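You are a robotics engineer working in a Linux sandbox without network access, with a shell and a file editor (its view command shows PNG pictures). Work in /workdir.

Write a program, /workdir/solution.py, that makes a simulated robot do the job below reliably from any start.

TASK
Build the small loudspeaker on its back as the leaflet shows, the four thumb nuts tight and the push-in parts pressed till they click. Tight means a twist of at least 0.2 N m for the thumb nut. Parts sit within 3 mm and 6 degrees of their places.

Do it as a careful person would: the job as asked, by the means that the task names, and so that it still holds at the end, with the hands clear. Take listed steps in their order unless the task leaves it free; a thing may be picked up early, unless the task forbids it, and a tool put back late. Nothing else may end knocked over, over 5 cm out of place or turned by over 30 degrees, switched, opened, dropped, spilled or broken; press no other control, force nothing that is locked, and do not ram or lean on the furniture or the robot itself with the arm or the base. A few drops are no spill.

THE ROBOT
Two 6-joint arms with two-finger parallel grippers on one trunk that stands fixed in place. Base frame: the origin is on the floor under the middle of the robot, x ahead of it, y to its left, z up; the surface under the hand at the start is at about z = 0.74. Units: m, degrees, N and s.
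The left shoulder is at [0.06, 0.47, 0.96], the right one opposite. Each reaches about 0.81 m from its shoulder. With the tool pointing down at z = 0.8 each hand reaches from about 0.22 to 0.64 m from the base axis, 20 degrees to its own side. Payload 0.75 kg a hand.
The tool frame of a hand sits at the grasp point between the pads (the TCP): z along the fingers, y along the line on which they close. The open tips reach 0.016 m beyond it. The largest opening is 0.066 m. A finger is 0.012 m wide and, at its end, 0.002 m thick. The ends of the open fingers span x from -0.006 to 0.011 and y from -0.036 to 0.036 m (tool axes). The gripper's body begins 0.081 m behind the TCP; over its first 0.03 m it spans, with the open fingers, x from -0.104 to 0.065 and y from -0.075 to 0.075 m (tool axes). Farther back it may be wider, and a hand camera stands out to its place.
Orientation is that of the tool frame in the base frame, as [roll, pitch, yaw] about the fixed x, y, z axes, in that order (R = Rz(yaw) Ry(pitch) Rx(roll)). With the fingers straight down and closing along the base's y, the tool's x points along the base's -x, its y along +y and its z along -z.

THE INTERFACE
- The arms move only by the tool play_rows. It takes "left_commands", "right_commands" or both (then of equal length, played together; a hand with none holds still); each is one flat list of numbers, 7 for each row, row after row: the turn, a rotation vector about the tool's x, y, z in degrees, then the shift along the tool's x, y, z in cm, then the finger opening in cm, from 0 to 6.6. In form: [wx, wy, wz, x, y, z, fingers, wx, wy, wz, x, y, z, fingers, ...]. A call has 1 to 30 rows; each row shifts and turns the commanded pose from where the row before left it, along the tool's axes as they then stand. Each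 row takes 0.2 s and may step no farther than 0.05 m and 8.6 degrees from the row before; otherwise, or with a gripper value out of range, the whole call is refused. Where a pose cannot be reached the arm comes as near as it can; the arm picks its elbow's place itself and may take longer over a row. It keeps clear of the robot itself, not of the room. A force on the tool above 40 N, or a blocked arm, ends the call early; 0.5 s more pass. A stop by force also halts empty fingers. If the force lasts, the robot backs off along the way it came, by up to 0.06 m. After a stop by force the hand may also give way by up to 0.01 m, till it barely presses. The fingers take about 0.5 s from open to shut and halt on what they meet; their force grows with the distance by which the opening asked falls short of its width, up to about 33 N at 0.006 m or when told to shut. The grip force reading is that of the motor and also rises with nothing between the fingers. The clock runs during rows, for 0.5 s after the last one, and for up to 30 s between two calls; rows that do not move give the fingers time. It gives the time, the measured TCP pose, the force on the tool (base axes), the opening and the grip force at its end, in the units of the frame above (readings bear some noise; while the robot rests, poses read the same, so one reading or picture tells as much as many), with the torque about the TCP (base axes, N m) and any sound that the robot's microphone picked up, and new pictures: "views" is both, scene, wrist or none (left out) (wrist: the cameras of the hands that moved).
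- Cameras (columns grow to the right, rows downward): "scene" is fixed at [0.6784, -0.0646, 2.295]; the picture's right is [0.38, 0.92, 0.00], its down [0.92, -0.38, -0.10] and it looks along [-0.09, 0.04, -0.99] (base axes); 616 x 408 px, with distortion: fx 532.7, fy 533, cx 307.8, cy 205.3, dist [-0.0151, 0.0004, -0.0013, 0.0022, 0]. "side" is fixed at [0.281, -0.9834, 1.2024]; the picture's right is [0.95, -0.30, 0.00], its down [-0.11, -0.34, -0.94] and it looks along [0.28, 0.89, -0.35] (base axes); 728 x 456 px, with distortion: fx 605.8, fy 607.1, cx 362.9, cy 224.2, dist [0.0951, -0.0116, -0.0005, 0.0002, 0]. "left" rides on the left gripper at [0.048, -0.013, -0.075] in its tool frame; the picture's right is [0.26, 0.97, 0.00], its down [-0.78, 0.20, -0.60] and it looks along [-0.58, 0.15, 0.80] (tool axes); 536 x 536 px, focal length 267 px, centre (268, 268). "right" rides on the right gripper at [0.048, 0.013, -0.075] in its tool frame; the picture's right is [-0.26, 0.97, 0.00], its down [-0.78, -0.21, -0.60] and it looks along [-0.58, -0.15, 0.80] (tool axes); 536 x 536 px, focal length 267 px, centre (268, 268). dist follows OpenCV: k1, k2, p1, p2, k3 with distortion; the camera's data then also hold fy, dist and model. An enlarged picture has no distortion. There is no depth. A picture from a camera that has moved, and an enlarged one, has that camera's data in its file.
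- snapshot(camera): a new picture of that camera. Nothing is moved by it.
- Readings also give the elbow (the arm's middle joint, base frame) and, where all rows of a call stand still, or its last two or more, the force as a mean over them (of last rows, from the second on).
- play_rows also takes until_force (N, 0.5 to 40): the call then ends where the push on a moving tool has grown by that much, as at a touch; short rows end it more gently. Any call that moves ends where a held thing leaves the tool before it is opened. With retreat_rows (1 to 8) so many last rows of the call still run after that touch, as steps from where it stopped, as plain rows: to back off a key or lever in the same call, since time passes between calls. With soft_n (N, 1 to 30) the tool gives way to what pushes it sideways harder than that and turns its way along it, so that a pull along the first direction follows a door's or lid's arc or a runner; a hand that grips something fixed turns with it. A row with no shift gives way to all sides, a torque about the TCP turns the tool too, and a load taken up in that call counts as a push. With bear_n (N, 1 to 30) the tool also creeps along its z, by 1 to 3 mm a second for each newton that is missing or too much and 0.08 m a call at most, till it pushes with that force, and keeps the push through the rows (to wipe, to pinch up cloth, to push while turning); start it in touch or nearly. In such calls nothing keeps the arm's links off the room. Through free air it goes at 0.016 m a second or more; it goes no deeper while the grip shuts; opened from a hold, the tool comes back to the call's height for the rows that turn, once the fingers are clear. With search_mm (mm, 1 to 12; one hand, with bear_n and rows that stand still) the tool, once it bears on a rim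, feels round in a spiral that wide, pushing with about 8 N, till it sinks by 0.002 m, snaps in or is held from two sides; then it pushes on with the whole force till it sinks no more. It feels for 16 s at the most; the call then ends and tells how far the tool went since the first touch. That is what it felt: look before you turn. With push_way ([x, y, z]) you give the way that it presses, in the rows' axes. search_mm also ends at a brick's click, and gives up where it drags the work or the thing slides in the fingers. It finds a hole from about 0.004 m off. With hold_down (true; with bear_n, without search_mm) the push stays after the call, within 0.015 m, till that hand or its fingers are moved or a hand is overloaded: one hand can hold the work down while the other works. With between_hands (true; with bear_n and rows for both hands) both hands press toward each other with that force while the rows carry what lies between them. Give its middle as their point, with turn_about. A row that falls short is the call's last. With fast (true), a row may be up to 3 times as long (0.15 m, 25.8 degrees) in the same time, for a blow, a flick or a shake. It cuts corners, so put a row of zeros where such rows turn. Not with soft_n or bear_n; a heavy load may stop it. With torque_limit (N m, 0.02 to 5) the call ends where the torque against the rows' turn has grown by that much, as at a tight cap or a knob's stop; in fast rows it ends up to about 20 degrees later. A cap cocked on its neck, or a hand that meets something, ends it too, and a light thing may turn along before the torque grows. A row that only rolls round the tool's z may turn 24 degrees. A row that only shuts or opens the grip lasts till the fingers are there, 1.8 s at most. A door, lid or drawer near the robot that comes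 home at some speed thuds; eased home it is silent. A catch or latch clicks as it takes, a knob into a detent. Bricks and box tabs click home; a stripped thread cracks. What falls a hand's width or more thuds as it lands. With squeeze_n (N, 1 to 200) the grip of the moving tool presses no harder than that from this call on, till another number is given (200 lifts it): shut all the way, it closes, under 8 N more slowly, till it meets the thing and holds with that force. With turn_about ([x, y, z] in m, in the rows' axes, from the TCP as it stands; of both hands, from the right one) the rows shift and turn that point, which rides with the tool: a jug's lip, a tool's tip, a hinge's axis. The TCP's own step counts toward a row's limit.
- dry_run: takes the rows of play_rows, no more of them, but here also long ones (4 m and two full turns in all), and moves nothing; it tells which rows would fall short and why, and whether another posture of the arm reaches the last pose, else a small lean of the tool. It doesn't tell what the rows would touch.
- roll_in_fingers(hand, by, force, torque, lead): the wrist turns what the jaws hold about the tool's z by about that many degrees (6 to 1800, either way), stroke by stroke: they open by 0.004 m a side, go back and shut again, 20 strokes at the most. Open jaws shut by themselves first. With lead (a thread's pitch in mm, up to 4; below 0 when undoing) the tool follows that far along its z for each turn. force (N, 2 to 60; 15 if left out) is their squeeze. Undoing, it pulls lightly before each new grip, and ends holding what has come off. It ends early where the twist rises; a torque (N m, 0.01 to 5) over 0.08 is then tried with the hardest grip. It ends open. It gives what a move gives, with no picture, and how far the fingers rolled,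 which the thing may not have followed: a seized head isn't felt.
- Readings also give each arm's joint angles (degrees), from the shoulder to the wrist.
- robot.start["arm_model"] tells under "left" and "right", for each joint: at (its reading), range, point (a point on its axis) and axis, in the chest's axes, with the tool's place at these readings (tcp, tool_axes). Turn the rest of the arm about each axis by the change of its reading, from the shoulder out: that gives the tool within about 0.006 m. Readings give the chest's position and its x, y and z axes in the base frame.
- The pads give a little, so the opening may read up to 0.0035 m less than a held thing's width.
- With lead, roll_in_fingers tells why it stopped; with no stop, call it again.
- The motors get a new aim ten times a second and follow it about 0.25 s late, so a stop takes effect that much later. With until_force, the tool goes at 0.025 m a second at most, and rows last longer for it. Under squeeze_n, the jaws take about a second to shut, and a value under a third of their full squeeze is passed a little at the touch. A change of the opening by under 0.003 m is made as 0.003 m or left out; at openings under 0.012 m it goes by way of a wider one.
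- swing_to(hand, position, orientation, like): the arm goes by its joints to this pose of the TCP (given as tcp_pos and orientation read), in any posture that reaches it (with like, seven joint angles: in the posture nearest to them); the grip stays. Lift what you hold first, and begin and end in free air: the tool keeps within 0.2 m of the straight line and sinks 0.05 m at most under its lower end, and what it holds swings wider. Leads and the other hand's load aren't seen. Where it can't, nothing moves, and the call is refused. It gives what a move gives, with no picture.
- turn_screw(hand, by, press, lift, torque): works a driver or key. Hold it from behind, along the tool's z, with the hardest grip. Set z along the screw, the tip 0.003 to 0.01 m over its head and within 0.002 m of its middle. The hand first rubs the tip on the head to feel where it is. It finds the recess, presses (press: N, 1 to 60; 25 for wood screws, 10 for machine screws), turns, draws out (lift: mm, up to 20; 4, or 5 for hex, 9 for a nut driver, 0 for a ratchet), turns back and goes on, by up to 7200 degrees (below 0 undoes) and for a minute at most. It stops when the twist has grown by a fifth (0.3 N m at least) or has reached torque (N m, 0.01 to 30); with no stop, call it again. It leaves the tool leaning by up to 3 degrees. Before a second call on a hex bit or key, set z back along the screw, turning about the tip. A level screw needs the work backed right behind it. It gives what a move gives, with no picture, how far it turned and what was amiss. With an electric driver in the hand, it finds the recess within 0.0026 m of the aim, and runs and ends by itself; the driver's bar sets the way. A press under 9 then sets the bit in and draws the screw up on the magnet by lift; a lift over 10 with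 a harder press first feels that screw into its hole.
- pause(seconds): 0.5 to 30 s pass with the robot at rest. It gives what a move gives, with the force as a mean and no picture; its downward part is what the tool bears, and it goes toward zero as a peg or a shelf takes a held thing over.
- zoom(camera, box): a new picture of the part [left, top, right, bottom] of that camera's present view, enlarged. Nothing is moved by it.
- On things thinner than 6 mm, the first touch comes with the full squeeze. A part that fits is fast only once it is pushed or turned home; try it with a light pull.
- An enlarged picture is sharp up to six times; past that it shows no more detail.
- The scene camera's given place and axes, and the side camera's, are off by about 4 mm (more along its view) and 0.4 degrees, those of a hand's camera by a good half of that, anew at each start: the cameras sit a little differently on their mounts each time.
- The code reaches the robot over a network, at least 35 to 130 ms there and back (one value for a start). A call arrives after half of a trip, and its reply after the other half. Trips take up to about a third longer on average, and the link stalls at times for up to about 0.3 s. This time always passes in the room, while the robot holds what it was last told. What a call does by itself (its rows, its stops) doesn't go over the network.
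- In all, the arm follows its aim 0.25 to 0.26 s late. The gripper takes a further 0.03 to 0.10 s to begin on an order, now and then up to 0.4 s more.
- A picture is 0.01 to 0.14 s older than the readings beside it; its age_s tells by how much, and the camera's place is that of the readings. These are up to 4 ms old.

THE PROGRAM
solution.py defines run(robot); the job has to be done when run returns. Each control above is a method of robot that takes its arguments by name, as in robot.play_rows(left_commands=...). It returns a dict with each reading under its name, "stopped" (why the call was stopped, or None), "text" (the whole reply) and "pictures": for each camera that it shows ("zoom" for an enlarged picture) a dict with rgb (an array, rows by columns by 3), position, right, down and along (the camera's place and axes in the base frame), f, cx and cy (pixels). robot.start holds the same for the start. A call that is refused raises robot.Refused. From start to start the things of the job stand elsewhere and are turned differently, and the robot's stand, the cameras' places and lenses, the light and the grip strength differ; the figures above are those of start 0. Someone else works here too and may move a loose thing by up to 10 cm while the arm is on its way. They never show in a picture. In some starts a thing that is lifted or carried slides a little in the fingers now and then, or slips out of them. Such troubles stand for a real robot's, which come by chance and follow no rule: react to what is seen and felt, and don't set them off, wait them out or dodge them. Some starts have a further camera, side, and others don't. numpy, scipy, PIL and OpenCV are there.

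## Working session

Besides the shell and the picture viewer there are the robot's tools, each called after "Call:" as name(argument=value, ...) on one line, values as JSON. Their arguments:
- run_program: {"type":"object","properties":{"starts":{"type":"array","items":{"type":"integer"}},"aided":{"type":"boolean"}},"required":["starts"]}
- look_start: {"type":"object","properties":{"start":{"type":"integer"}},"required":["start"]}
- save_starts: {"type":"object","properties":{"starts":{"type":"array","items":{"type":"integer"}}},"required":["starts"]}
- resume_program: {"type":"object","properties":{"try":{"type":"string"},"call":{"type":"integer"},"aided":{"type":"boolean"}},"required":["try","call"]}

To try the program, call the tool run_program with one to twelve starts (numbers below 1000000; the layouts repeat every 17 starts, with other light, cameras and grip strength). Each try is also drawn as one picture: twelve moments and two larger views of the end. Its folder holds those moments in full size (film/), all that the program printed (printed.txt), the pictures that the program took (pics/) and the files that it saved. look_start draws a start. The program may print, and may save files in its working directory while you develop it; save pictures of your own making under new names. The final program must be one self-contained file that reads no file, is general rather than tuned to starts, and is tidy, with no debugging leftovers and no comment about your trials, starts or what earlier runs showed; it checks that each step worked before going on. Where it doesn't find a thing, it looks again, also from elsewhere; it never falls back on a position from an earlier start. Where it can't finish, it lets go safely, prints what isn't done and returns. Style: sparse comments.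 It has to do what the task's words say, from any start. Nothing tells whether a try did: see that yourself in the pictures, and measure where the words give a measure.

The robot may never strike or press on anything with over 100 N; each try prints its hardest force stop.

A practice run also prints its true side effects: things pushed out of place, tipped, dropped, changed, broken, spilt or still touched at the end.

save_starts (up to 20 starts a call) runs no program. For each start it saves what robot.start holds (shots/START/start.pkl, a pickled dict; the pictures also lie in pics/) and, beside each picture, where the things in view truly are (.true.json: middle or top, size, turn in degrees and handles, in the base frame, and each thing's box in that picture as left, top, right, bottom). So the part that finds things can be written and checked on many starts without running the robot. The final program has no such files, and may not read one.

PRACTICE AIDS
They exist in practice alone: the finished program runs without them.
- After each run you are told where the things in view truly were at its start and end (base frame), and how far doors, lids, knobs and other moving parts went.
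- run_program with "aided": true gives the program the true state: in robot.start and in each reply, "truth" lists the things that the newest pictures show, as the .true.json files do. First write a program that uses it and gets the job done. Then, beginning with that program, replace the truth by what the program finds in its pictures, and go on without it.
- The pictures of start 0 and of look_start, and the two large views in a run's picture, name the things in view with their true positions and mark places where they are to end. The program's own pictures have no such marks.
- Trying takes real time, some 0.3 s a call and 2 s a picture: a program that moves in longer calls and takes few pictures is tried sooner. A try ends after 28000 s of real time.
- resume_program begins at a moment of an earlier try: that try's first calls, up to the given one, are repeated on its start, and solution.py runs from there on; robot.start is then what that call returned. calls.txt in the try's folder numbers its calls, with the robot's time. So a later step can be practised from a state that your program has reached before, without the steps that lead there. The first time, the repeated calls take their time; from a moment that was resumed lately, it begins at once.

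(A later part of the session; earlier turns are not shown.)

```bash
cd /workdir; cat src/j_job.py src/z_debug.py
```

```text
# ---------------------------------------------------------------- the job

class Job:
    def __init__(self, robot):
        self.robot = robot
        self.arms = [Arm(robot, side) for side in HANDS]
        self.bench, self.calibration = Bench(self.arms), Calibration(self.arms)
        self.cabinet = self.anchor = None
        self.done = 0

    # ------------------------------------------------------------ moving about

    def park(self, arm):
        if not arm.parked:
            inward = -np.sign(arm.shoulder[1])
            T = pose(arm.shoulder + (0, 0.29 * inward, 0.03), turn(EZ * inward * 90 * DEG) @ DOWN)
            self.travel(arm, T, 0)
            arm.parked = True

    def travel(self, arm, T, above=0.06):
        """Takes the tool over everything in between to a place above T."""
        if T[0, 3] > STAND[0]:
            self.park(self.arms[arm is self.arms[0]])
        cloud = hand_cloud(arm.gap if arm.load else arm.opening)
        if arm.load:
            cloud = np.vstack([cloud, apply(arm.hold, arm.load.cloud)])
        here = arm.pose
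        for height in np.arange(0.76, 1.06, 0.012):
            start = arm.drawn_in(shifted(here, EZ * max(0, height - here[2, 3])))
            end = arm.drawn_in(shifted(T, EZ * max(above, height - T[2, 3])))
            qa, qb = inverse(arm.side, start), inverse(arm.side, end)
            steps = int(np.abs((qb - qa) * (1, 1, 1, 0.5, 0.5, 0.5)).max() / (3 * DEG)) + 2
            way = (apply(forward(arm.side, q)[0], cloud) for q in np.linspace(qa, qb, steps))
            if all(X[:, 2].min() > TABLE + 0.03 and self.bench.clearance(np.vstack([X, X - 0.016 * EZ]), [arm.load]) > 0.012
                   for X in way):
                break
        arm.rise(start[2, 3] - here[2, 3] - 0.008)
        try:
            arm.swing(end)
        except Stopped:
            arm.creep(shifted(end, EZ * 0.01))

    # ------------------------------------------------------------ looking

    def survey(self, kinds=STOCK):
        """Finds the cabinet and the loose parts from overhead."""
        for arm in self.arms:
            self.park(arm)
        view, bench = overhead_view(self.robot, self.calibration.scene), self.bench
        cv2.imwrite(f"survey_{CALLS[0]}.png", np.uint8(view.rgb[:, :, ::-1]))  #D
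        survey = Survey(view)
        if self.cabinet is None or not self.see_work(view):
            covered = self.anchor is not self.cabinet
            found = survey.find("baffle" if covered else "cabinet", 1, [0], RIM * MM * covered)
            if not found:
                raise Trouble("the cabinet is not to be seen")
            if self.cabinet is None:
                self.cabinet = self.anchor = found[0]
            self.calibration.work = flat_pose(*found[0].place[:2], TABLE + RIM * MM * covered, bearing(found[0].pose[:3, 0]))
            self.calibration.loosen(20, 3)
            self.see_work(view)
        bench.parts = [self.cabinet] + [part for part in bench.parts if part.seat is not None]
        survey.explain(self.cabinet)
        for kind in kinds:
            count, tilts = STOCK[kind]
            count -= len(bench.of_kind(kind))
            bench.parts += survey.find(kind, count, tilts, 0.005 * (kind == "baffle")) if count else []
        bench.clutter = survey.clutter()
        bench.unseen = next((outline_of(apply(p.pose, p.cloud)) for p in bench.loose("baffle")), None)

    def search(self, kind):
        """Looks for a missing part from overhead, then with the hands' cameras."""
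        self.survey()
        for arm, angle, reach in itertools.product(self.arms, (60, 25, -10), (0.3, 0.48)):
            if self.bench.loose(kind):
                return
            toward = -np.sign(arm.shoulder[1]) * angle * DEG
            p = arm.shoulder + level(toward) * reach
            self.travel(arm, pose((p[0], p[1], TABLE + 0.25), turn(EZ * toward) @ turn(EY * 10 * DEG) @ DOWN), 0)
            view = arm.look()
            eye = view.camera[:3, 3]
            survey = Survey(flattened([view], eye, eye[:2] + [[-0.22], [0.22]]))
            for part in self.bench.parts:
                survey.explain(part)
            self.bench.parts += survey.find(kind, 1, STOCK[kind][1])
        if not self.bench.loose(kind):
            raise Trouble(f"no loose {kind} is to be seen")

    def see_work(self, view):
        """Finds the cabinet, or the baffle once that covers it."""
        lift = flat_pose(0, 0, 0 if self.anchor is self.cabinet else RIM * MM)
        others, cov = self.bench.others(view, self.anchor), self.calibration.cov.copy()
        for shift, twist in ((0, 0), (6, 2)):
            self.calibration.loosen(shift, twist)
            T = self.calibration.see_work(view, self.anchor.shape, others)
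            if T is not None:
                self.set_work(T @ inv(lift))
                return True
        self.calibration.cov = cov
        return False

    def set_work(self, T):
        self.cabinet.pose = T
        for part in self.bench.parts:
            if part.seat is not None:
                part.pose = T @ part.seat

    def see_part(self, view, part, shift, twist):
        loose = spread(shift, shift, 6, 5, 5, twist) if part.kind == "baffle" else spread(shift, shift, 0.7, 0.5, 0.5, twist)
        cov = loose + self.calibration.doubt(view, part.place) + spread(1, 1, 1, 0.3, 0.3, 0)
        fit = view.find(part.shape, part.pose, cov, self.bench.others(view, part))
        if fit.quality > 0.5:
            part.pose = fit.pose
        return fit.quality > 0.5

    def see_load(self, view):
        """Finds where the held part sits in the fingers; it may have slid since it was taken."""
        arm, part = view.arm, view.arm.load
        part.pose = expected = arm.pose @ arm.taken
        A = carry(part.place - apply(arm.pose, PAD)) @ both(arm.pose[:3, :3])
        others = self.bench.others(view, part)
        fit = view.find(part.shape, expected, A @ spread(1.2, 0.5, 1, 1, 1.5, 1) @ A.T, others, 0.5)
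        if fit.quality < 0.75:
            slid = view.find(part.shape, expected, A @ spread(4, 0.8, 4, 3, 8, 3) @ A.T, others)
            if slid.quality > max(fit.quality + 0.12, 0.55):
                fit, arm.taken = slid, inv(arm.pose) @ slid.pose
                log("SLID")  #D
        if fit.quality > 0.45:
            arm.hold = inv(arm.pose) @ fit.pose
            log("hold", part.kind, (arm.hold[:3, 3] * 1000).round(1), arm.hold[:3, 2])  #D
        part.pose = arm.pose @ arm.hold
        return fit.quality > 0.45

    def calibrate(self, arm):
        """Looks at the cabinet from a few sides, which tells the errors of the arm's joints."""
        toward = bearing(self.cabinet.place - arm.shoulder)
        reach = min(0.5, arm.radius(self.cabinet.place) - 0.06)
        seen = 0
        for back, aside, spin, tilt in ((0.04, 0, 0, 0), (0, 0.13, -60, 12), (0, -0.13, 60, 12), (0.1, 0, 20, -12)):
            p = arm.shoulder + level(toward) * (reach - back) + level(toward + 90 * DEG) * aside
            R = turn(EZ * (toward + spin * DEG)) @ turn(EY * tilt * DEG) @ DOWN
            self.travel(arm, pose((p[0], p[1], TABLE + 0.21), R), 0)
            seen += self.see_work(arm.look())
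            if seen == 1:
                self.calibration.see_fingers(arm)
        if seen < 2:
            raise Trouble(f"the {arm.side} hand's camera does not find the cabinet")

    def view_work(self, arm):
        toward = bearing(self.cabinet.place - arm.shoulder)
        p = self.cabinet.place - level(toward) * 0.05 + EZ * 0.21
        self.travel(arm, pose(p, turn(EZ * toward) @ DOWN), 0)
        view = arm.look()
        if not self.see_work(view):
            raise Trouble("the cabinet is not where it was")
        return view

    # ------------------------------------------------------------ handling

    def take(self, part, grasp):
        arm, grip = grasp.arm, grasp.grip
        arm.set_fingers(grip.opening)
        aimed = part.pose @ grasp.taking
        height = max(0.04, apply(part.pose, part.cloud)[:, 2].max() - aimed[2, 3] + 0.035)
        self.travel(arm, aimed, height + 0.025)
        arm.descend(arm.drawn_in(shifted(aimed, EZ * height)), 0.025)
        view = arm.look()
        if not (self.see_work(view) if part is self.cabinet else self.see_part(view, part, 6, 5)):
            raise Trouble(f"the {part.kind} is not where it was")
        T = part.pose @ grasp.taking
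        for _ in range(3):
            miss = arm.descend(T)
            if norm(miss[:2]) < (0.0012 if part.kind == "nut" else 0.002) and abs(miss[2]) < 0.002:
                break
        arm.set_fingers(0, grip.squeeze)
        log("GRIP", part.kind, "gap", arm.gap * 1000, "width", grip.width * 1000)  #D
        if not -0.008 < arm.gap - grip.width < 0.004:
            raise Trouble(f"the fingers did not close on the {part.kind}")
        slip = inv(T) @ arm.pose
        arm.hold = arm.taken = inv(grasp.tool @ pose(slip[:3, 3] * (1, 0, 1), slip[:3, :3]))
        arm.load, arm.grasp, arm.origin = part, grasp, part.pose

    def lift(self, arm):
        arm.rise(0.03)
        if not self.see_load(arm.look()):
            log("LOAD NOT SEEN")  #D

    def let_go(self, arm):
        part, arm.load = arm.load, None
        part.pose = arm.pose @ arm.hold
        arm.set_fingers(arm.grasp.grip.opening)
        arm.rise(max(0.02, apply(part.pose, part.cloud)[:, 2].max() - arm.pose[2, 3] + 0.025))

    def put_down(self, arm, rest):
        part = arm.load
        self.travel(arm, rest @ inv(arm.hold))
        self.see_load(arm.look())
        T = rest @ inv(arm.hold)
        arm.descend(shifted(T, EZ * 0.012))
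        arm.sink(0.015 + max(0, arm.pose[2, 3] - T[2, 3] - 0.012) + 0.002 * arm.weight)
        self.let_go(arm)
        part.pose = pose((*part.place[:2], rest[2, 3]), rest[:3, :3])

    def relay(self, part, fitters):
        plan = self.bench.relay(part, fitters)
        if plan is None:
            raise Trouble(f"no hand can get at the {part.kind}")
        grasp, rest = plan
        log("RELAY", part.kind, grasp.arm.side, "tilt", grasp.tilt / DEG, "pen", grasp.grip.penalty, part.place, rest[:3, 3], rest[:3, 2])  #D
        self.take(part, grasp)
        self.lift(grasp.arm)
        self.put_down(grasp.arm, rest)
        part.visited.append(part.place)

    def clear_hands(self):
        """Sets back whatever a hand still holds, and lifts the hands."""
        for arm in self.arms:
            if arm.load is self.cabinet and arm.load:
                self.let_go(arm)
            elif arm.load:
                arm.rise(0.03)
                self.put_down(arm, arm.origin)
            elif not arm.parked:
                arm.set_fingers(max(arm.opening, min(arm.gap + 0.012, 0.066)))
                arm.rise(0.03)

    def move_cabinet(self):
        cabinet, bench = self.cabinet, self.bench
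        site = bench.site(cabinet)
        log("SITE", site[:3, 3], bearing(site[:3, 0]) / DEG)  #D
        bench.reserved = bench.swept(cabinet, site)
        for part in bench.in_the_way(bench.reserved):
            seats = [np.array(seat) * MM for kind, seat in SEATS if kind == part.kind]
            self.relay(part, {arm for seat in seats for arm in bench.fitters(part.kind, site, seat)})
        bench.reserved = None
        for _ in range(5):
            miss = offset(site, cabinet.pose)
            log("CABINET miss", miss[:3] * 1000, miss[5] / DEG)  #D
            if norm(miss[:2]) < 0.008 and abs(miss[5]) < 4 * DEG:
                return
            rough = abs(miss[5]) > 20 * DEG or norm(miss[:2]) > 0.1
            plan = bench.haul(cabinet, shifted(site, EX * 0.02 * rough))
            if plan is None:
                break
            grasp, way = plan
            arm = grasp.arm
            log("HAUL", arm.side, grasp.grip.point, grasp.tilt / DEG, len(way))  #D
            self.take(cabinet, grasp)
            first = arm.command @ inv(arm.aim(way[0] @ grasp.tool))
            arm.play(*((first @ arm.aim(T @ grasp.tool), 0.012) for T in way[1:]))
            arm.play((nudged(arm.command, offset(way[-1] @ grasp.tool, arm.pose) * (1, 1, 0, 0, 0, 1)), 0.008))
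            self.let_go(arm)
            cabinet.pose = self.calibration.work = flat_pose(*cabinet.place[:2], TABLE, bearing(cabinet.pose[:3, 0]))
            self.calibration.loosen(12, 6)
            self.view_work(arm)
            truth_of(self, "cabinet")  #D
        raise Trouble("the cabinet could not be drawn within reach")

    # ------------------------------------------------------------ fitting

    def align(self, arm, S):
        """Holds the load just above its seat, lined up by the hand's camera."""
        part = arm.load
        hover = shifted(S, EZ * ((FIRST_TOUCH[part.kind] + (6 if arm.weight else 4)) * MM - S[2, 3]))
        self.travel(arm, self.cabinet.pose @ hover @ inv(arm.hold))
        seen = False
        for k in range(7):
            view = arm.look()
            self.see_load(view)
            seen |= self.see_work(view)
            miss = offset(arm.pose @ arm.hold, self.cabinet.pose @ hover)
            log("ALIGN", part.kind, k, *mmdeg(miss))  #D
            truth_of(self, part.kind, part.place)  #D
            if not seen and part.kind != "baffle":
                raise Trouble("the cabinet is not where it was")
            if k and norm(miss[:2]) < (0.0005 + 0.0001 * k) and abs(miss[2]) < 0.003:
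                break
            arm.descend(self.cabinet.pose @ hover @ inv(arm.hold), learning=1 / (1 + 0.5 * k))

    def height_of_load(self, arm, S):
        return (inv(self.cabinet.pose @ S) @ arm.pose @ arm.hold)[2, 3]

    def insert(self, arm, S):
        """Lowers the load into its seat, and feels for the way in if it lands on a rim."""
        kind = arm.load.kind
        rim = FIRST_TOUCH[kind] * MM - S[2, 3]
        for _ in range(3):
            self.align(arm, S)
            arm.sink(self.height_of_load(arm, S) - max(rim - 0.011, -0.004) + 0.001 * arm.weight, 0.003)
            log("ENTERED", kind, self.height_of_load(arm, S) * 1000, "rim", rim * 1000)  #D
            if self.height_of_load(arm, S) > rim - 0.003:
                arm.bear(8, 2, search_mm=3)
                log("SEARCHED", kind, self.height_of_load(arm, S) * 1000)  #D
            if self.height_of_load(arm, S) < rim - 0.003:
                height = self.height_of_load(arm, S)
                if height > 0.003:
                    arm.sink(height + 0.002)
                log("SUNK", kind, self.height_of_load(arm, S) * 1000)  #D
                return
            arm.rise(0.015)
        raise Trouble(f"the {kind} does not go into its place")

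    def lay_in(self, arm, S):
        self.insert(arm, S)
        if self.height_of_load(arm, S) > 0.002 or arm.load.kind == "board":
            arm.bear(4 if arm.load.kind == "block" else 9, 8)
            log("BORE", self.height_of_load(arm, S) * 1000)  #D
        if self.height_of_load(arm, S) > 0.005:
            raise Trouble(f"the {arm.load.kind} does not go down into its place")
        self.let_go(arm)

    def push_in(self, arm, S):
        part, clicks = arm.load, arm.clicks
        self.insert(arm, S)
        for force in (12, 26):
            if arm.clicks == clicks:
                arm.bear(force, 12)
                log("PRESSED", force, self.height_of_load(arm, S) * 1000)  #D
        self.let_go(arm)
        truth_of(self, part.kind, part.place) if arm.look() else 0  #D
        if arm.clicks == clicks:
            self.press_on_top(arm, part, S)
        if arm.clicks == clicks:
            log("NO CLICK")  #D

    def press_on_top(self, arm, part, S):
        top, opening = np.array(PRESS[part.kind]) * MM
        arm.set_fingers(opening)
        R = turn_onto(arm.pose[:3, 2], -EZ) @ arm.pose[:3, :3]
        arm.descend(pose(apply(self.cabinet.pose @ S, EZ * (top + 0.007)) - R @ TIP, R), 0.02)
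        arm.bear(30, 16)
        log("TOP PRESSED", (inv(self.cabinet.pose @ S) @ arm.pose)[2, 3] * 1000 - top * 1000 - 15.2)  #D
        arm.rise(0.03)

    def screw_on(self, arm, S):
        """Sets a nut on its stud, runs it down in strokes of the wrist and tightens it."""
        nut = arm.load
        self.align(arm, S)
        arm.sink(self.height_of_load(arm, S) - 0.003, 0.003)
        upright = pose(apply(self.cabinet.pose @ S, EZ * 0.0205), turn_onto(arm.pose[:3, 2], -EZ) @ arm.pose[:3, :3])
        target = forward(arm.side, arm.joints(upright))[0][:3, 3]
        # A turning wrist frees the other joints from their friction, and the arm then sags.
        shift = target + EZ * 0.011 + level(bearing(target - arm.shoulder)) * 0.0025 - arm.command[:3, 3]
        arm.roll(-STROKE, 22.5, shift)
        arm.roll(STROKE, 22.5, squeeze_n=15, torque_limit=0.2)
        view = arm.look()
        self.see_load(view)
        self.see_work(view)
        miss = offset(nut.pose, self.cabinet.pose @ S)
        log("NUT ON", *mmdeg(miss))  #D
        truth_of(self, "nut", nut.place)  #D
        if norm(miss[:2]) > 0.0025:
            raise Trouble("the nut is not on its stud")
        arm.load, tight = None, False
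        for _ in range(14):
            arm.opening = 0.034
            arm.roll(-STROKE, 22.5)
            error = target - arm.reading[:3, 3]
            log("err", error * 1000)  #D
            arm.opening = 0
            if arm.roll(STROKE, 22.5, error * (0.5, 0.5, 0.5 if error[2] > 0 else 0.15), squeeze_n=15, torque_limit=0.2):
                tight = self.tighten(arm, target)
            if tight or arm.gap < 0.02:
                break
        arm.set_fingers(0.04)
        arm.rise(0.035)
        nut.pose = self.cabinet.pose @ S
        if not tight:
            raise Trouble("the nut did not come tight")

    def tighten(self, arm, target):
        lift = target + EZ * 0.011 + level(bearing(target - arm.shoulder)) * 0.0025 - arm.command[:3, 3]
        arm.opening = 0.034
        arm.roll(min(inverse(arm.side, arm.command)[5] / DEG - 5, 40), 22.5, lift)
        arm.set_fingers(0)
        stopped = arm.roll(STROKE, 4, torque_limit=0.3)
        log("TIGHTEN", stopped, arm.twist)  #D
        return stopped and abs(arm.twist) > 0.26

    def check_seated(self, arm, part, S):
        view = arm.look()
        part.pose = self.cabinet.pose @ S
        if part.kind == "baffle":
            self.anchor, self.calibration.work = part, self.calibration.work @ S
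            self.calibration.loosen(1, 0.4)
        self.see_work(view)
        fit = view.find(part.shape, self.cabinet.pose @ S, spread(1, 1, 2, 2, 2, 2), self.bench.others(view, part))
        log("SEATED", part.kind, fit.quality, *mmdeg(offset(fit.pose, self.cabinet.pose @ S)))  #D
        truth_of(self, part.kind, part.place); truth_of(self, "cabinet")  #D
        part.seat = S
        self.set_work(self.cabinet.pose)

    def install(self, kind, seat):
        bench = self.bench
        if not bench.loose(kind):
            self.search(kind)
        fitters = bench.fitters(kind, self.cabinet.pose, seat)
        for _ in range(5):
            part = min(bench.loose(kind), key=lambda p: bench.work_left(p.place, p.pose[:3, 2], fitters))
            grasp = bench.direct(part, self.cabinet.pose, seat)
            if grasp is None:
                self.relay(part, fitters)
                continue
            log("INSTALL", kind, grasp.arm.side, part.place)  #D
            arm, S = grasp.arm, bench.seat_for(part, grasp, self.cabinet.pose, seat)[1]
            self.take(part, grasp)
            self.lift(arm)
            (self.screw_on if kind == "nut" else self.push_in if kind in PUSH_IN else self.lay_in)(arm, S)
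            self.check_seated(arm, part, S)
            return
        raise Trouble(f"the {kind} could not be brought within reach")

    # ------------------------------------------------------------ the whole

    def persist(self, step, *args, tries=4):
        """Does a step; after a mishap it frees the hands, looks afresh and does it again."""
        for attempt in range(tries):
            try:
                if attempt:
                    self.clear_hands()
                    self.survey()
                return step(*args)
            except (Trouble, self.robot.Refused) as trouble:
                log("TROUBLE", trouble, traceback.format_exc().splitlines()[-9:-2])  #D
                self.bench.reserved, reason = None, trouble
        raise Trouble(reason)

    def build(self):
        if self.cabinet is None:  #D
            self.persist(self.survey, ())
            for arm in self.arms:
                self.persist(self.calibrate, arm)
            self.persist(self.survey)
            checkpoint(self, "surveyed")  #D
        if self.done == 0:  #D
            self.persist(self.move_cabinet)
        for kind, seat in SEATS[self.done:]:
            checkpoint(self, kind)  #D
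            self.persist(self.install, kind, np.array(seat) * MM)
            self.done += 1

    def leave(self):
        self.clear_hands()
        for arm in self.arms:
            self.park(arm)


def run(robot):
    job = Job(robot)
    try:
        job.build()
    except Trouble as trouble:
        print(f"Not done ({trouble}): " + ", ".join(kind for kind, _ in SEATS[job.done:]))
    job.leave()


import pickle, time, base64, traceback
np.set_printoptions(precision=3, suppress=True, linewidth=200)
FITS, CALLS = [], [0]
LOG = []
def log(*a):
    LOG.append(' '.join(str(np.round(x, 3) if isinstance(x, (float, np.ndarray)) else x) for x in (CALLS[0], *a)))
def flush():
    open('log.txt', 'w').write('\n'.join(LOG) + '\n'); pickle.dump(FITS, open('fits.pkl', 'wb'))
def register():
    import sys, types
    m = sys.modules['sol'] = types.ModuleType('sol')
    for k, v in list(globals().items()):
        if isinstance(v, type) and v.__module__ == __name__: v.__module__ = 'sol'; setattr(m, k, v)
def resume(robot):
    register()
    if not RESUME: return None
    job = pickle.loads(base64.b64decode(RESUME[1])); CALLS[0] = RESUME[0]; attach(job, robot); return job
def log_fit(view, shape, prior, fit, others):
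    name = lambda s: ([k for k, v in SHAPES.items() if v is s] + ['fingers'])[0]
    d = offset(fit.pose, prior)
    log('fit', len(FITS), name(shape), 'q', round(fit.quality, 2), 'n', fit.count, *mmdeg(d))
    FITS.append(dict(call=CALLS[0], key=view.key, camera=view.camera, kind=name(shape), prior=prior, pose=fit.pose, quality=fit.quality,
                     gap=view.arm.gap if view.arm else None, tool=view.arm.pose if view.arm else None, others=[(name(s), T) for s, T in others]))
KIND = {'speaker cabinet': 'cabinet', 'damping block': 'block', 'speaker baffle': 'baffle', 'crossover board': 'board', 'thumb nut': 'nut', 'woofer': 'woofer', 'tweeter': 'tweeter', 'bass vent': 'vent', 'level knob': 'knob'}
def truepose(t):
    k = KIND[t['name']]; c = np.array(t['centre'])
    if t['tilt'] > 45:
        R = turn(EZ * (t['yaw'] + 180) * DEG) @ turn(EY * t['tilt'] * DEG); return pose(c - R[:, 2] * t['size'][2] / 2, R)
    return flat_pose(c[0], c[1], c[2] - t['size'][2] / 2 if k == 'baffle' else t['foot_top_z'][0], t['yaw'] * DEG)
class Counted:
    def __init__(s, robot): s.robot, s.start, s.Refused, s.truth = robot, robot.start, robot.Refused, robot.start.get('truth')
    def __getattr__(s, n):
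        def f(**kw):
            CALLS[0] += 1
            r = getattr(s.robot, n)(**kw)
            if r.get('truth'): s.truth = r['truth']
            return r
        return f
def checkpoint(job, tag):
    robot = job.robot
    for o in (job, *job.arms): o.robot = None
    for p in job.bench.parts: p.shape = None
    pickle.dump(job, open(f'ck_{CALLS[0]}.pkl', 'wb'))
    attach(job, robot)
    log('CHECKPOINT', tag); flush()
def attach(job, robot):
    for o in (job, *job.arms): o.robot = robot
    for p in job.bench.parts: p.shape = SHAPES[p.kind]
def truth_of(job, kind, near=None):
    L = [t for t in job.robot.truth or [] if KIND.get(t['name']) == kind]
    if near is not None: L = sorted(L, key=lambda t: norm(t['centre'] - near))[:1]
    for t in L: log('TRUTH', kind, t['centre'], t['yaw'], t['tilt'], t['foot_top_z'])
def mmdeg(d): return [' '.join('%.1f' % x for x in v).join('[]') for v in (d[:3] * 1000, d[3:] / DEG)]
def log_call(arm, r):
    extra = [l for l in r['text'].splitlines() if not l.startswith(('left_', 'right_', 'chest', 'time_s')) or len(l) > 90]
    extra = [l for l in extra if 'joints allow' not in l and l.strip()]
    log('call', arm.side[0], r['time_s'], (arm.reading[:3, 3] * 1000).round(1), round(arm.gap * 1000, 1), r[arm.side + '_ft_force'], r[arm.side + '_ft_torque'][2], r[arm.side + '_joint angles'][-1], *extra)

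def run(robot):
    robot = Counted(robot); t0 = time.process_time()
    job = resume(robot) or Job(robot)
    try:
        try: job.build()
        except Trouble as trouble: print(f"Not done ({trouble}): " + ", ".join(kind for kind, _ in SEATS[job.done:]))
        checkpoint(job, 'end')
        job.leave()
    except Exception: log(traceback.format_exc()); print(traceback.format_exc()[-300:])
    print('troubles', sum('TROUBLE' in l for l in LOG), 'cpu', round(time.process_time() - t0))
    flush()
```

```bash
cd /workdir; cat build.py tr.sh lg.sh crop.py x0.py; ls runs | tail -30
```

```text
"""build.py [dev patch file] [ck=path]: makes solution.py; with no argument, the final one."""
import sys,glob,re,base64
args=sys.argv[1:]
src=''.join(open(f).read() for f in sorted(glob.glob('/workdir/src/[a-y]_*.py')))
if args:
    src+=open('/workdir/src/z_debug.py').read()
    ck=[a[3:] for a in args if a.startswith('ck=')]
    src+='\nRESUME=%r\n'%((int(re.findall(r'ck_(\d+)',ck[0])[0]),base64.b64encode(open(ck[0],'rb').read())) if ck else None,)
    for a in args:
        if not a.startswith('ck='): src+='\n'+open(a).read()
else: src=''.join(l for l in src.splitlines(True) if not l.rstrip().endswith('#D'))
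open('/workdir/solution.py','w').write(src); compile(src,'solution.py','exec'); print(len(src.splitlines()),'lines')
#!/bin/bash
# tr.sh runprefix: the steps and troubles of each start
for d in runs/$1*; do echo "== $d"; grep -h "TROUBLE\|SLID\|NOT SEEN\|NO CLICK\|SEARCHED\|TOP PRESS" $d/log.txt | sed "s/\['.*line [0-9]*, in \([a-z_]*\).*line [0-9]*, in \([a-z_]*\).*/(\1 \2)/" | cut -c1-110 | tr '\n' ';'; echo; done
#!/bin/bash
# lg.sh run start from to [grep -v pattern]
awk -v a=$3 -v b=$4 '$1+0>=a && $1+0<=b' runs/$1_start$2/log.txt | grep -v "${5:-offsets}" | sed 's/the commanded pose is now the measured one/CMD=MEAS/; s/(the readings are from after the stop)//' | cut -c1-${W:-170}
"""crop.py rundir cols size call[:raw] ...: crops round the fitted non-anchor part, raw beside overlay"""
exec(open('/workdir/dev.py').read())
log_fit=lambda *a:None
def getfit(d,c,k=0):
    F=[f for f in pickle.load(open(d+'/fits.pkl','rb')) if f['call']==c][k]
    fn=[f for f in glob.glob(d+'/pics/*.json') if 'true' not in f and (lambda j:np.allclose(j['position'],F['key'][0]) and j['age_s']==F['key'][1] and j['cx']==F['key'][2])(json.load(open(f)))][-1][:-4]+'png'
    v=View(loadpic(fn),F['camera'])
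    if F['gap'] is not None: v.fingers=[(fingers_shape(F['gap']),F['tool'])]
    return v,F
if __name__=='__main__':
    d=sys.argv[1]; ims=[]; size=int(sys.argv[3])
    for a in sys.argv[4:]:
        c,k=(a+':0').split(':')[:2]; v,F=getfit(d,int(c),int(k)); sh=SHAPES[F['kind']]
        uv=v.project(apply(F['pose'],CLOUDS[F['kind']]))[0]; c0=(uv.min(0)+uv.max(0))/2; w=np.ptp(uv,axis=0).max()*.6; s=size/2/w
        im=cv2.warpAffine((255*(v.rgb[:,:,::-1]/255)**.7).astype(np.uint8),np.array([[s,0,size/2-s*c0[0]],[0,s,size/2-s*c0[1]]]),(size,size),flags=cv2.INTER_CUBIC); ims.append(im.copy())
        P,nn,st=v.edges(sh,F['pose'],[(SHAPES[k],T) for k,T in F['others']]); u=v.project(apply(F['pose'],P))[0]; pl,di=v.candidates(u,nn,st,3,.7); ok=((np.abs(pl)<1.2)*di).max(1)>.2
        for p,o in zip((u-c0)*s+size/2,ok): cv2.circle(im,tuple(int(x) for x in p*16),20,(0,255,0) if o else (255,0,255),-1,cv2.LINE_AA,4)
        ims.append(im)
    sheet(ims,int(sys.argv[2]))

016_start9
017_start9
018_start9
019_start18
019_start19
019_start20
019_start21
019_start22
020_start23
020_start24
020_start25
020_start26
020_start27
020_start28
020_start29
020_start30
020_start31
020_start32
020_start33
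020_start34
021_start35
021_start36
021_start37
021_start38
021_start39
021_start40
021_start41
021_start43
021_start44
021_start45
```

```bash
cd /workdir; grep -n "INSTALL nut" runs/021_start{36,37,38,39,40,41,44}/log.txt | cut -c1-120; ls runs/021_start36 runs/021_start38
```

```text
runs/021_start36/log.txt:777:323 INSTALL nut left [0.351 0.307 0.74 ]
runs/021_start36/log.txt:920:382 INSTALL nut left [0.455 0.071 0.74 ]
runs/021_start36/log.txt:1017:426 INSTALL nut left [0.456 0.073 0.74 ]
runs/021_start36/log.txt:1098:462 INSTALL nut left [0.455 0.072 0.74 ]
runs/021_start37/log.txt:683:273 INSTALL nut left [0.437 0.055 0.74 ]
runs/021_start37/log.txt:801:327 INSTALL nut left [0.47 0.16 0.74]
runs/021_start37/log.txt:897:368 INSTALL nut left [0.467 0.163 0.74 ]
runs/021_start38/log.txt:773:347 INSTALL nut left [0.454 0.07  0.74 ]
runs/021_start39/log.txt:841:356 INSTALL nut left [0.292 0.247 0.74 ]
runs/021_start39/log.txt:931:393 INSTALL nut left [0.291 0.246 0.74 ]
runs/021_start39/log.txt:1051:444 INSTALL nut left [0.453 0.07  0.74 ]
runs/021_start39/log.txt:1134:482 INSTALL nut left [0.452 0.074 0.74 ]
runs/021_start40/log.txt:727:311 INSTALL nut left [0.469 0.085 0.74 ]
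runs/021_start40/log.txt:846:358 INSTALL nut left [0.466 0.087 0.74 ]
runs/021_start40/log.txt:974:426 INSTALL nut left [0.41  0.249 0.74 ]
runs/021_start40/log.txt:1051:459 INSTALL nut left [0.407 0.252 0.74 ]
runs/021_start41/log.txt:739:338 INSTALL nut left [0.5   0.205 0.74 ]
runs/021_start41/log.txt:1005:489 INSTALL nut left [0.501 0.218 0.74 ]
runs/021_start44/log.txt:567:242 INSTALL nut right [ 0.38  -0.293  0.74 ]
runs/021_start44/log.txt:683:279 INSTALL nut right [ 0.481 -0.3    0.74 ]
runs/021_start44/log.txt:779:316 INSTALL nut right [ 0.478 -0.299  0.74 ]
runs/021_start36:
calls.txt
ck_119.pkl
ck_210.pkl
ck_236.pkl
ck_270.pkl
ck_323.pkl
ck_44.pkl
ck_477.pkl
film
film.png
fits.pkl
log.txt
pics
printed.txt
solution.py
survey_106.png
survey_13.png
survey_156.png
survey_364.png
survey_426.png
survey_44.png
survey_462.png
survey_64.png

runs/021_start38:
calls.txt
ck_133.pkl
ck_161.pkl
ck_181.pkl
ck_212.pkl
ck_311.pkl
ck_40.pkl
ck_423.pkl
film
film.png
fits.pkl
log.txt
pics
printed.txt
solution.py
survey_11.png
survey_233.png
survey_283.png
survey_40.png
survey_405.png
survey_414.png
survey_423.png
```

```bash
cd /workdir; cat x3.py | head -120; cat dev.py
```

```text
def run(robot):
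    robot = Counted(robot)
    try:
        register(); job = Job(robot)
        job.bench.parts = [Part(KIND[t['name']], truepose(t)) for t in robot.truth if t['name'] in KIND]
        for arm in job.arms: job.park(arm)
        t=time.process_time(); v=overhead_view(robot, np.zeros(6)); log('cpu',time.process_time()-t)
        cv2.imwrite('mosaic.png', v.rgb[:,:,::-1]); robot.snapshot(camera='scene')
        pickle.dump(dict(f=v.f,centre=v.centre,camera=v.camera,truth=robot.truth),open('mosaic.pkl','wb'))
        if CLOSE:
            job.bench.parts = [Part(KIND[t['name']], truepose(t)) for t in robot.truth if t['name'] in KIND]
            job.cabinet = job.anchor = job.bench.of_kind('cabinet')[0]
            job.calibration.work = job.cabinet.pose; job.calibration.loosen(1, 0.4)
            out=[]
            for arm in job.arms:
                todo=[p for k in ('tweeter','knob','vent','nut') for p in sorted(job.bench.of_kind(k),key=lambda p:arm.radius(p.place))[:1] if 0.33<arm.radius(p.place)<0.56]
                if not todo: continue
                job.calibrate(arm)
                for p in todo:
                    for spin in (-110,0,110):
                        T=pose(p.place*(1,1,0)+EZ*(TABLE+0.085),turn(EZ*(bearing(p.place-arm.shoulder)+spin*DEG))@DOWN)
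                        job.travel(arm,T,0); arm.stay(1)
                        view=arm.look(); uv=view.project(p.place+EZ*0.015)[0].astype(int)
                        pic=robot.zoom(camera=arm.side,box=np.clip(np.r_[uv-85,uv+85],0,535).tolist())['pictures']['zoom']
                        out.append(dict(kind=p.kind,pose=p.pose,camera=view.camera,tool=arm.pose,gap=arm.gap,pic={k:pic[k] for k in ('rgb','f','cx','cy')},plain=dict(rgb=view.rgb.astype(np.uint8),f=view.f,cx=268,cy=268)))
                pickle.dump(out,open('close.pkl','wb'))
    except Exception: log(traceback.format_exc()); print(traceback.format_exc()[-300:])
    flush()
import pickle,json,glob,os,sys,time
for f in sorted(glob.glob('/workdir/src/[a-z]_*.py')): exec(open(f).read())
np.set_printoptions(precision=2, suppress=True, linewidth=200)
KIND={'speaker cabinet':'cabinet','damping block':'block','speaker baffle':'baffle','crossover board':'board','thumb nut':'nut','woofer':'woofer','tweeter':'tweeter','bass vent':'vent','level knob':'knob'}
def loadpic(f):
    p=json.load(open(f[:-3]+'json')); p['rgb']=cv2.imread(f)[:,:,::-1].copy(); return p
def truepose(t):
    k=KIND[t['name']]; c=np.array(t['centre'])
    if k=='vent' and t['tilt']>45:
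        R=turn(EZ*(t['yaw']+180)*DEG)@turn(EY*t['tilt']*DEG); return pose(c-R[:,2]*.0255,R)
    return flat_pose(c[0],c[1],c[2]-t['size'][2]/2 if k=='baffle' else t['foot_top_z'][0],t['yaw']*DEG)
def draw(v,items,scale=1,crop=None):
    im=cv2.resize(v.rgb.astype(np.uint8)[:,:,::-1],None,fx=scale,fy=scale,interpolation=cv2.INTER_CUBIC).copy()
    U=[]
    for shape,T,others in items:
        P,n,st=v.edges(shape,T,others)
        if len(P)==0: continue
        uv=v.project(apply(T,P))[0]; pl,di=v.candidates(uv,n,st,3,.7); ok=((np.abs(pl)<1.2)*di).max(1)>.2
        U.append((uv+.5)*scale)
        for u,o in zip((uv+.5)*scale-.5,ok): cv2.circle(im,tuple(int(x) for x in u*16),14,(0,255,0) if o else (255,0,255),-1,cv2.LINE_AA,4)
    if crop and not U: return cv2.resize(im,(crop,crop))
    if crop and U:
        U=np.vstack(U); c=(U.min(0)+U.max(0))/2; w=np.ptp(U,axis=0).max()*.6+10
        s=crop/2/w; im=cv2.warpAffine(im,np.array([[s,0,crop/2-s*c[0]],[0,s,crop/2-s*c[1]]]),(crop,crop),flags=cv2.INTER_AREA)
    return im
def sheet(ims,cols,out='/tmp/m.png'):
    h=max(i.shape[0] for i in ims); w=max(i.shape[1] for i in ims)
    M=np.zeros(((len(ims)+cols-1)//cols*h,cols*w,3),np.uint8)
    for k,i in enumerate(ims): r,c=divmod(k,cols); M[r*h:r*h+i.shape[0],c*w:c*w+i.shape[1]]=i
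    cv2.imwrite(out,M)
def tcp(r,h): return pose(r[h+'_tcp_pos'],Rotation.from_euler('xyz',r[h+'_orientation'],degrees=True).as_matrix())
def run_views(d):
    """yield (index, camera name, picture, last reading)"""
    L=pickle.load(open(d+'/log.pkl','rb')); fs=sorted(glob.glob(d+'/pics/*.png')); last=L[0][2]
    J={f:json.load(open(f[:-3]+'json')) for f in fs}
    for i,(n,kw,r) in enumerate(L):
        if 'left_tcp_pos' in r: last=r
        for c,p in r['pictures'].items():
            for f in fs:
                if f.endswith(c+'.png') and np.allclose(J[f]['position'],p['position']) and J[f]['cx']==p['cx'] and J[f]['age_s']==p['age_s']:
                    yield i,kw.get('camera',c),f,last,L[0][2]; break
from scipy.spatial import cKDTree
def bundle(kind,views,poses,cov,iters=(5,5,4,3,2,2),fixed=(),priors=None):
    par=dict(PAR[kind]); keys=[k for k in par if k not in fixed]; par0=dict(par); priors=priors or list(poses)
    for reach in iters:
        s=make(kind,par); S=[make(kind,{**par,k:par[k]+1e-3}) for k in keys]
        Hs=np.eye(len(keys))*.05; gs=np.array([par0[k]-par[k] for k in keys])*.05; Q=[]
        for i,v in enumerate(views):
            F=v.fit(s,priors[i],cov,start=poses[i],reach=4); T=poses[i]=F.pose; Q.append(F.quality)
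            P,n,st=v.edges(s,T)
            if len(P)<8: continue
            X=apply(T,P); pl,di=v.candidates(v.project(X)[0],n,st,int(reach*v.zoom+1),.7*v.zoom**.5)
            vote=di/(1+(pl/(reach*.5*v.zoom))**2)**2; k=vote.argmax(1); rows=np.arange(len(P)); miss=pl[rows,k]; w=vote[rows,k]
            J=v.jacobian(X,T[:3,3],n); eye=apply(inv(T),v.camera[:3,3]); pit=lambda p:4.0*norm(p-eye)/v.f
            idx=cKDTree(s.outline(eye,pit)[0]).query(P)[1]; N0=len(s.outline(eye,pit)[0])
            K=[]
            for s2 in S:
                O=s2.outline(eye,pit)[0]; dP=(O[idx] if len(O)==N0 else O[cKDTree(O).query(P)[1]])-P
                dP[np.linalg.norm(dP,axis=1)>5e-6]=0
                K.append(((dP/1e-3)@T[:3,:3].T*J[:,:3]).sum(1))
            K=np.array(K).T; A=(J.T*w)@J+np.linalg.inv(cov); B=(J.T*w)@K; Ai=np.linalg.inv(A)
            Hs+=(K.T*w)@K-B.T@Ai@B; gs+=K.T@(w*miss)-B.T@Ai@(J.T@(w*miss))
        d=np.linalg.solve(Hs,gs)
        for k,x in zip(keys,d): par[k]+=np.clip(x,-2,2)
    print(kind,'q',round(np.mean(Q),2),', '.join(f'{k}={par[k]:.2f}' for k in par))
    return par
View.zoom=1
def rect(v,T,z,x0,x1,y0,y1,k=5,grid=10):
    X,Y=np.meshgrid(np.arange(x0,x1,1/k),np.arange(y1,y0,-1/k))
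    uv=v.project(apply(T,np.stack([X,Y,0*X+z],-1)*MM))[0].astype(np.float32)
    im=cv2.remap(v.rgb.astype(np.uint8)[:,:,::-1],uv,None,cv2.INTER_CUBIC)
    return im
def gridon(im,x0,x1,y0,y1,k,grid=10):
    for x in range(int(np.ceil(x0/grid))*grid,int(x1),grid):
        for y in range(int(np.ceil(y0/grid))*grid,int(y1),grid): cv2.circle(im,(int((x-x0)*k),int((y1-y)*k)),1,(255,255,0),-1)
        cv2.putText(im,str(x),(int((x-x0)*k)-10,10),0,.35,(255,255,255))
    for y in range(int(np.ceil(y0/grid))*grid,int(y1),grid): cv2.putText(im,str(y),(0,int((y1-y)*k)+4),0,.35,(255,255,255))
    return im
def scene_view(p):
    if 'dist' in p:
        K=np.array([[p['f'],0,p['cx']-.5],[0,p['fy'],p['cy']-.5],[0,0,1]]); K2=K.copy(); K2[1,1]=p['f']
        p=dict(p,rgb=cv2.undistort(p['rgb'],K,np.array(p['dist'],float),None,K2))
    return View(p)

class FakeRobot:
    def __init__(s,n): s.start=pickle.load(open(f'/workdir/shots/{n}/start.pkl','rb'))
def true_parts(n):
    th={}
    for f in glob.glob(f'/workdir/shots/{n}/pics/*.true.json'):
        for t in json.load(open(f))['things']: th[(t['name'],tuple(t['centre']))]=t
    return [Part(KIND[t['name']],truepose(t)) for t in th.values() if t['name'] in KIND]
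COL={'cabinet':(0,60,130),'baffle':(60,60,60),'block':(150,150,150),'board':(0,150,0),'nut':(0,190,230),'woofer':(0,0,0),'tweeter':(200,0,0),'vent':(0,0,255),'knob':(255,0,255)}
def plan_picture(parts,lines=(),k=400,label=''):
    im=np.full((int(.75*k),int(1.3*k),3),255,np.uint8); P=lambda p:(int((.65-p[1])*k),int((.9-p[0])*k))
    for h in HANDS: cv2.circle(im,P(SHOULDER[h]),int(.57*k),(0,200,0),1)
    for p in parts:
        cv2.polylines(im,[np.array([P(x) for x in outline_of(apply(p.pose,p.cloud))])],True,COL[p.kind],2)
        if p.kind in('cabinet','baffle'): cv2.circle(im,P(apply(p.pose,[-.05,0,0])),int(.045*k),COL[p.kind],1)
    for pts,c in lines: cv2.polylines(im,[np.array([P(x) for x in pts])],len(pts)>2,c,1)
    cv2.putText(im,label,(5,20),0,.6,(0,0,0),2); return im
```

```bash
cd /workdir; W=220 ./lg.sh 021 36 323 352 "offsets\|fit "
```

```text
323 SEATED baffle 0.745 [0.1 -0.1 0.2] [-0.1 0.0 0.0]
323 TRUTH baffle [0.304, 0.049, 0.824] -92.0 0 [0.812, 0.835]
323 TRUTH cabinet [0.303, 0.05, 0.785] -92.0 0 [0.74, 0.831]
323 CHECKPOINT nut
323 INSTALL nut left [0.351 0.307 0.74 ]
324 call l 456.6 [ 55.1 178.2 987.3] 45.6 [-0.6, 3.4, -2.1] 0.01 -0.7
325 call r 457.5 [300.3  27.8 873.6] 60.2 [0.4, -2.3, -7.3] -0.02 -110.2
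326 call r 459.7 [  59.5 -182.   981.3] 60.2 [0.3, 11.3, 3.4] 0.02 4.9
327 call l 461.7 [352.7 301.1 825.2] 45.6 [2.8, -2.8, 4.8] 0.01 -61.1
328 call l 463.5 [353.9 302.6 801.6] 45.6 [2.5, 0.6, 4.8] -0.1 -61.2
328 descend miss [0.4 0.3 1.8] [-0.1 -0.1 0.0] lead [-0.2 -0.1  0.3 -0.1 -0.4 -0.3]
330 call l 465.6 [350.5 305.4 757.7] 45.6 [1.7, -0.4, 4.7] -0.12 -60.9
330 descend miss [-0.5 -0.0 -1.0] [0.0 -0.1 -0.0] lead [-0.2 -0.2  0.2 -0.2 -0.1 -0.2]
331 call l 466.8 [349.6 304.9 756.9] 24.1 [1.8, -1.3, 3.4] -0.05 -61.0
331 GRIP nut gap 24.1 width 26.0
332 call l 467.8 [343.2 308.  791.9] 24.1 [2.4, -1.9, -6.6] 0.03 -60.9
333 hold nut [ 0.6 -0.6 16.6] [-0.016  0.001 -1.   ]
334 call l 469.4 [239.5 168.5 899.2] 24.1 [-0.2, 0.4, -7.9] -0.09 -3.4
335 hold nut [ 0.6 -0.7 16.8] [-0.022  0.002 -1.   ]
335 ALIGN nut 0 [-0.9 5.4 45.5] [2.5 1.4 -0.2]
335 TRUTH nut [0.242, 0.17, 0.888] 95.0 2 [0.881, 0.896]
336 call l 471.8 [241.  163.1 854.3] 24.1 [2.3, -2.5, 4.4] -0.03 -2.7
336 descend miss [-0.3 -0.4 0.6] [0.2 0.1 0.3] lead [-0.1 -0.3  0.4 -0.3 -0.5  0.2]
337 hold nut [ 0.6 -0.7 16.7] [-0.019  0.003 -1.   ]
337 ALIGN nut 1 [0.1 -0.8 1.2] [0.1 0.2 0.2]
337 TRUTH nut [0.243, 0.165, 0.844] 95.0 1 [0.836, 0.851]
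338 call l 474.2 [239.5 165.  852.2] 24.1 [1.9, -1.5, 4.6] -0.09 -2.8
338 descend miss [-1.9 1.3 -1.2] [-0.2 -0.2 -0.2] lead [ 0.1 -0.1 -0.1 -0.4 -0.1  0.3]
339 hold nut [ 0.5 -0.7 16.8] [-0.018  0.003 -1.   ]
339 ALIGN nut 2 [-1.2 0.7 -1.1] [-0.3 -0.3 -0.2]
339 TRUTH nut [0.241, 0.166, 0.841] 95.0 1 [0.834, 0.849]
340 call l 476.7 [242.3 164.7 854.1] 24.1 [1.6, -3.0, 5.8] -0.06 -3.2
340 descend miss [1.1 1.2 0.9] [0.1 0.1 0.0] lead [-0.1 -0.  -0.  -0.3 -0.2  0.1]
341 hold nut [ 0.6 -0.7 16.8] [-0.02   0.003 -1.   ]
341 ALIGN nut 3 [1.4 0.6 0.8] [0.2 0.2 -0.0]
341 TRUTH nut [0.244, 0.166, 0.843] 95.0 1 [0.836, 0.851]
342 call l 479.1 [241.1 163.  853.7] 24.1 [0.5, -1.9, 4.9] -0.01 -3.3
342 descend miss [-0.3 -0.4 0.3] [-0.2 0.2 0.1] lead [-0.1  0.  -0.  -0.2 -0.2  0.1]
343 hold nut [ 0.6 -0.7 16.8] [-0.022  0.002 -1.   ]
343 ALIGN nut 4 [0.2 -1.0 0.3] [-0.2 0.2 0.0]
343 TRUTH nut [0.243, 0.164, 0.843] 95.0 1 [0.835, 0.85]
344 call l 481.5 [240.8 162.4 852.2] 24.1 [1.8, -1.7, 5.6] -0.06 -3.0
344 descend miss [-0.5 -1.0 -0.9] [-0.0 -0.2 -0.3] lead [-0.  -0.  -0.  -0.3 -0.1  0.1]
345 hold nut [ 0.5 -0.7 16.9] [-0.019  0.003 -1.   ]
345 ALIGN nut 5 [0.1 -1.8 -1.3] [-0.3 -0.2 -0.3]
345 TRUTH nut [0.243, 0.164, 0.841] 95.0 1 [0.834, 0.849]
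346 call l 483.9 [241.4 163.7 853.5] 24.1 [2.1, -2.3, 5.3] -0.04 -3.1
346 descend miss [0.1 0.0 0.1] [0.0 -0.0 -0.2] lead [-0.  -0.  -0.  -0.3 -0.1  0.1]
347 hold nut [ 0.6 -0.7 16.8] [-0.021  0.003 -1.   ]
347 ALIGN nut 6 [0.5 -0.2 0.4] [0.0 0.0 -0.2]
347 TRUTH nut [0.243, 0.165, 0.843] 95.0 1 [0.835, 0.85]
348 call l 485.3 [241.  164.1 847.5] 24.1 [2.0, -0.2, 17.3] -0.03 -3.1
349 call l 487.8 [237.3 163.2 849.8] 0.0 [-0.9, -1.0, -0.8] -0.02 111.6 stopped in row 7 (left hand): the held thing left the tool; CMD=MEAS
349 TROUBLE the nut slipped out of the fingers ['  File "solution.py", line 701, in roll', '    return self.send([first] + [[0, 0, by / n, 0, 0, 0]] * n, **options)', '           ~~~~~~~~~^^^^^^^^^^^^^^^^^^^^^^^^^^^^^^^^
350 call l 488.8 [237.  163.1 849.8] 12.0 [0.3, -1.9, -0.5] 0.03 111.6
351 call l 489.8 [235.6 166.5 888.3] 12.0 [-1.1, 0.6, -7.4] 0.05 111.6
352 call l 490.6 [236.1 165.8 906.1] 12.0 [-0.9, 0.2, -7.7] 0.0 111.8
```

```bash
cd /workdir; W=200 ./lg.sh 021 38 362 400 "offsets\|fit "
```

```text
362 hold nut [ 0.4 -0.1 17. ] [-0.021  0.001 -1.   ]
362 ALIGN nut 0 [1.4 2.9 48.2] [1.6 1.0 -0.2]
362 TRUTH nut [0.247, 0.173, 0.891] -177.0 0 [0.884, 0.898]
363 call l 486.0 [241.9 161.7 856.1] 24.0 [1.2, -2.2, 3.8] -0.03 -7.6
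363 descend miss [0.7 -0.4 3.2] [-0.2 -0.1 0.1] lead [-0.2 -0.   0.3 -0.2 -0.7 -0.2]
364 hold nut [ 0.6 -0.1 17. ] [-0.027 -0.001 -1.   ]
364 ALIGN nut 1 [1.3 -0.6 3.2] [0.1 -0.0 0.2]
364 TRUTH nut [0.247, 0.17, 0.846] -176.0 2 [0.838, 0.853]
365 call l 488.6 [241.2 160.6 851.8] 24.0 [1.2, -0.9, 4.4] -0.06 -7.5
365 descend miss [-0.3 -1.5 -0.8] [-0.1 -0.2 0.1] lead [ 0.  -0.1  0.3 -0.3 -0.5  0.1]
366 hold nut [ 0.4 -0.1 17. ] [-0.018 -0.001 -1.   ]
366 ALIGN nut 2 [0.6 -1.8 -1.0] [-0.6 -0.5 0.0]
366 TRUTH nut [0.246, 0.169, 0.842] -177.0 2 [0.834, 0.849]
367 call l 491.1 [240.9 162.5 852.8] 24.0 [0.4, -0.4, 4.0] -0.1 -8.0
367 descend miss [-0.3 0.2 0.3] [-0.2 0.0 0.1] lead [-0.  -0.   0.2 -0.2 -0.4  0. ]
368 hold nut [ 0.3 -0.1 17.1] [-0.015 -0.    -1.   ]
368 ALIGN nut 3 [0.2 0.2 0.1] [-0.4 0.0 0.1]
368 TRUTH nut [0.245, 0.171, 0.843] -177.0 1 [0.835, 0.85]
369 call l 492.6 [240.7 162.4 847.2] 24.0 [-0.4, 2.2, 15.2] -0.01 -8.1
370 call l 495.1 [239.3 164.1 849.5] 24.0 [-1.6, 0.4, -0.9] 0.02 156.1
371 call l 498.6 [240.4 163.3 849.9] 24.4 [-1.5, 2.7, -2.2] 0.07 -156.2
372 hold nut [-0.9 -0.2 16.8] [-0.027 -0.    -1.   ]
372 NUT ON [0.1 -0.9 8.3] [1.2 -1.9 -148.4]
372 TRUTH nut [0.245, 0.172, 0.84] 32.0 1 [0.833, 0.847]
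373 call l 502.6 [240.7 162.9 850.2] 34.4 [-0.5, 1.8, -0.3] 0.04 156.6
373 err [ 0.554 -0.703 -5.373]
374 call l 506.8 [240.8 162.2 849.9] 24.4 [1.9, -3.1, 1.5] -0.05 -156.2
375 call l 510.6 [241.3 162.  850. ] 34.4 [1.9, -2.4, 0.9] -0.1 156.2
375 err [-0.046  0.197 -5.173]
376 call l 514.7 [240.4 162.2 849.4] 24.4 [-2.5, 2.3, 0.4] 0.02 -156.2
377 call l 518.5 [241.  162.  849.4] 34.4 [-0.5, 1.5, 0.9] -0.07 156.0
377 err [ 0.254  0.197 -4.573]
378 call l 524.3 [241.8 162.2 848.6] 24.4 [1.3, -3.5, -0.1] -0.02 -156.6
379 call l 528.0 [241.6 163.6 848.5] 34.4 [1.0, 0.4, 0.0] -0.1 156.1
379 err [-0.346 -1.403 -3.673]
380 call l 532.4 [240.8 163.3 848. ] 24.4 [-4.1, 6.0, 1.5] 0.13 -156.1
381 call l 536.2 [241.3 162.1 848.3] 34.4 [-2.3, 2.6, 0.3] -0.06 156.1
381 err [-0.046  0.097 -3.473]
382 call l 540.4 [241.1 162.3 847.7] 24.4 [-1.8, 3.7, 0.1] 0.0 -156.5
383 call l 544.2 [240.7 161.8 847.8] 34.4 [0.7, -0.1, 2.4] 0.0 156.6
383 err [ 0.554  0.397 -2.973]
384 call l 550.2 [241.  162.2 847.1] 24.4 [0.0, 0.4, 1.0] 0.07 -155.9
385 call l 554.0 [241.6 161.6 847. ] 34.4 [1.6, -1.0, 0.7] 0.03 156.2
385 err [-0.346  0.597 -2.173]
386 call l 558.2 [242.7 162.5 846.5] 26.0 [1.1, -3.1, -0.5] 0.23 -155.7
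387 call l 561.9 [241.6 162.  846.4] 33.6 [-1.2, 2.7, 0.0] -0.01 156.1
387 err [-0.346  0.197 -1.573]
388 call l 565.1 [239.9 164.7 846.1] 0.0 [-0.5, 2.1, 0.7] 0.01 34.9 stopped in row 7 (left hand): the held thing left the tool; CMD=MEAS
389 call l 566.1 [241.2 162.3 851. ] 34.0 [-3.0, 3.9, -3.8] -0.01 40.1
390 call l 567.1 [240.7 161.2 852.1] 0.0 [-2.6, 5.0, -3.8] 0.01 40.2
391 call l 573.5 [240.7 160.7 853.2] 0.0 [0.3, -0.9, -1.7] 0.07 -71.2
391 TIGHTEN False -0.07
392 call l 574.7 [239.4 162.  853.3] 39.6 [-3.6, 4.1, -0.8] -0.01 -71.7
393 call l 575.9 [240.5 161.1 898.4] 40.0 [0.0, -1.0, -7.0] 0.06 -71.1
393 TROUBLE the nut did not come tight ['Traceback (most recent call last):', '  File "solution.py", line 1630, in persist', '    return step(*args)', '  File "solution.py", line 1616, in install', ' 
394 call l 576.9 [240.5 160.6 899.4] 52.0 [0.4, -0.8, -6.2] 0.01 -71.0
395 call l 577.8 [240.7 161.2 938.2] 52.0 [1.1, -0.4, -6.1] 0.01 -70.6
396 call l 579.5 [ 51.9 169.5 982. ] 52.0 [0.2, -10.4, -0.7] -0.03 -3.8
```

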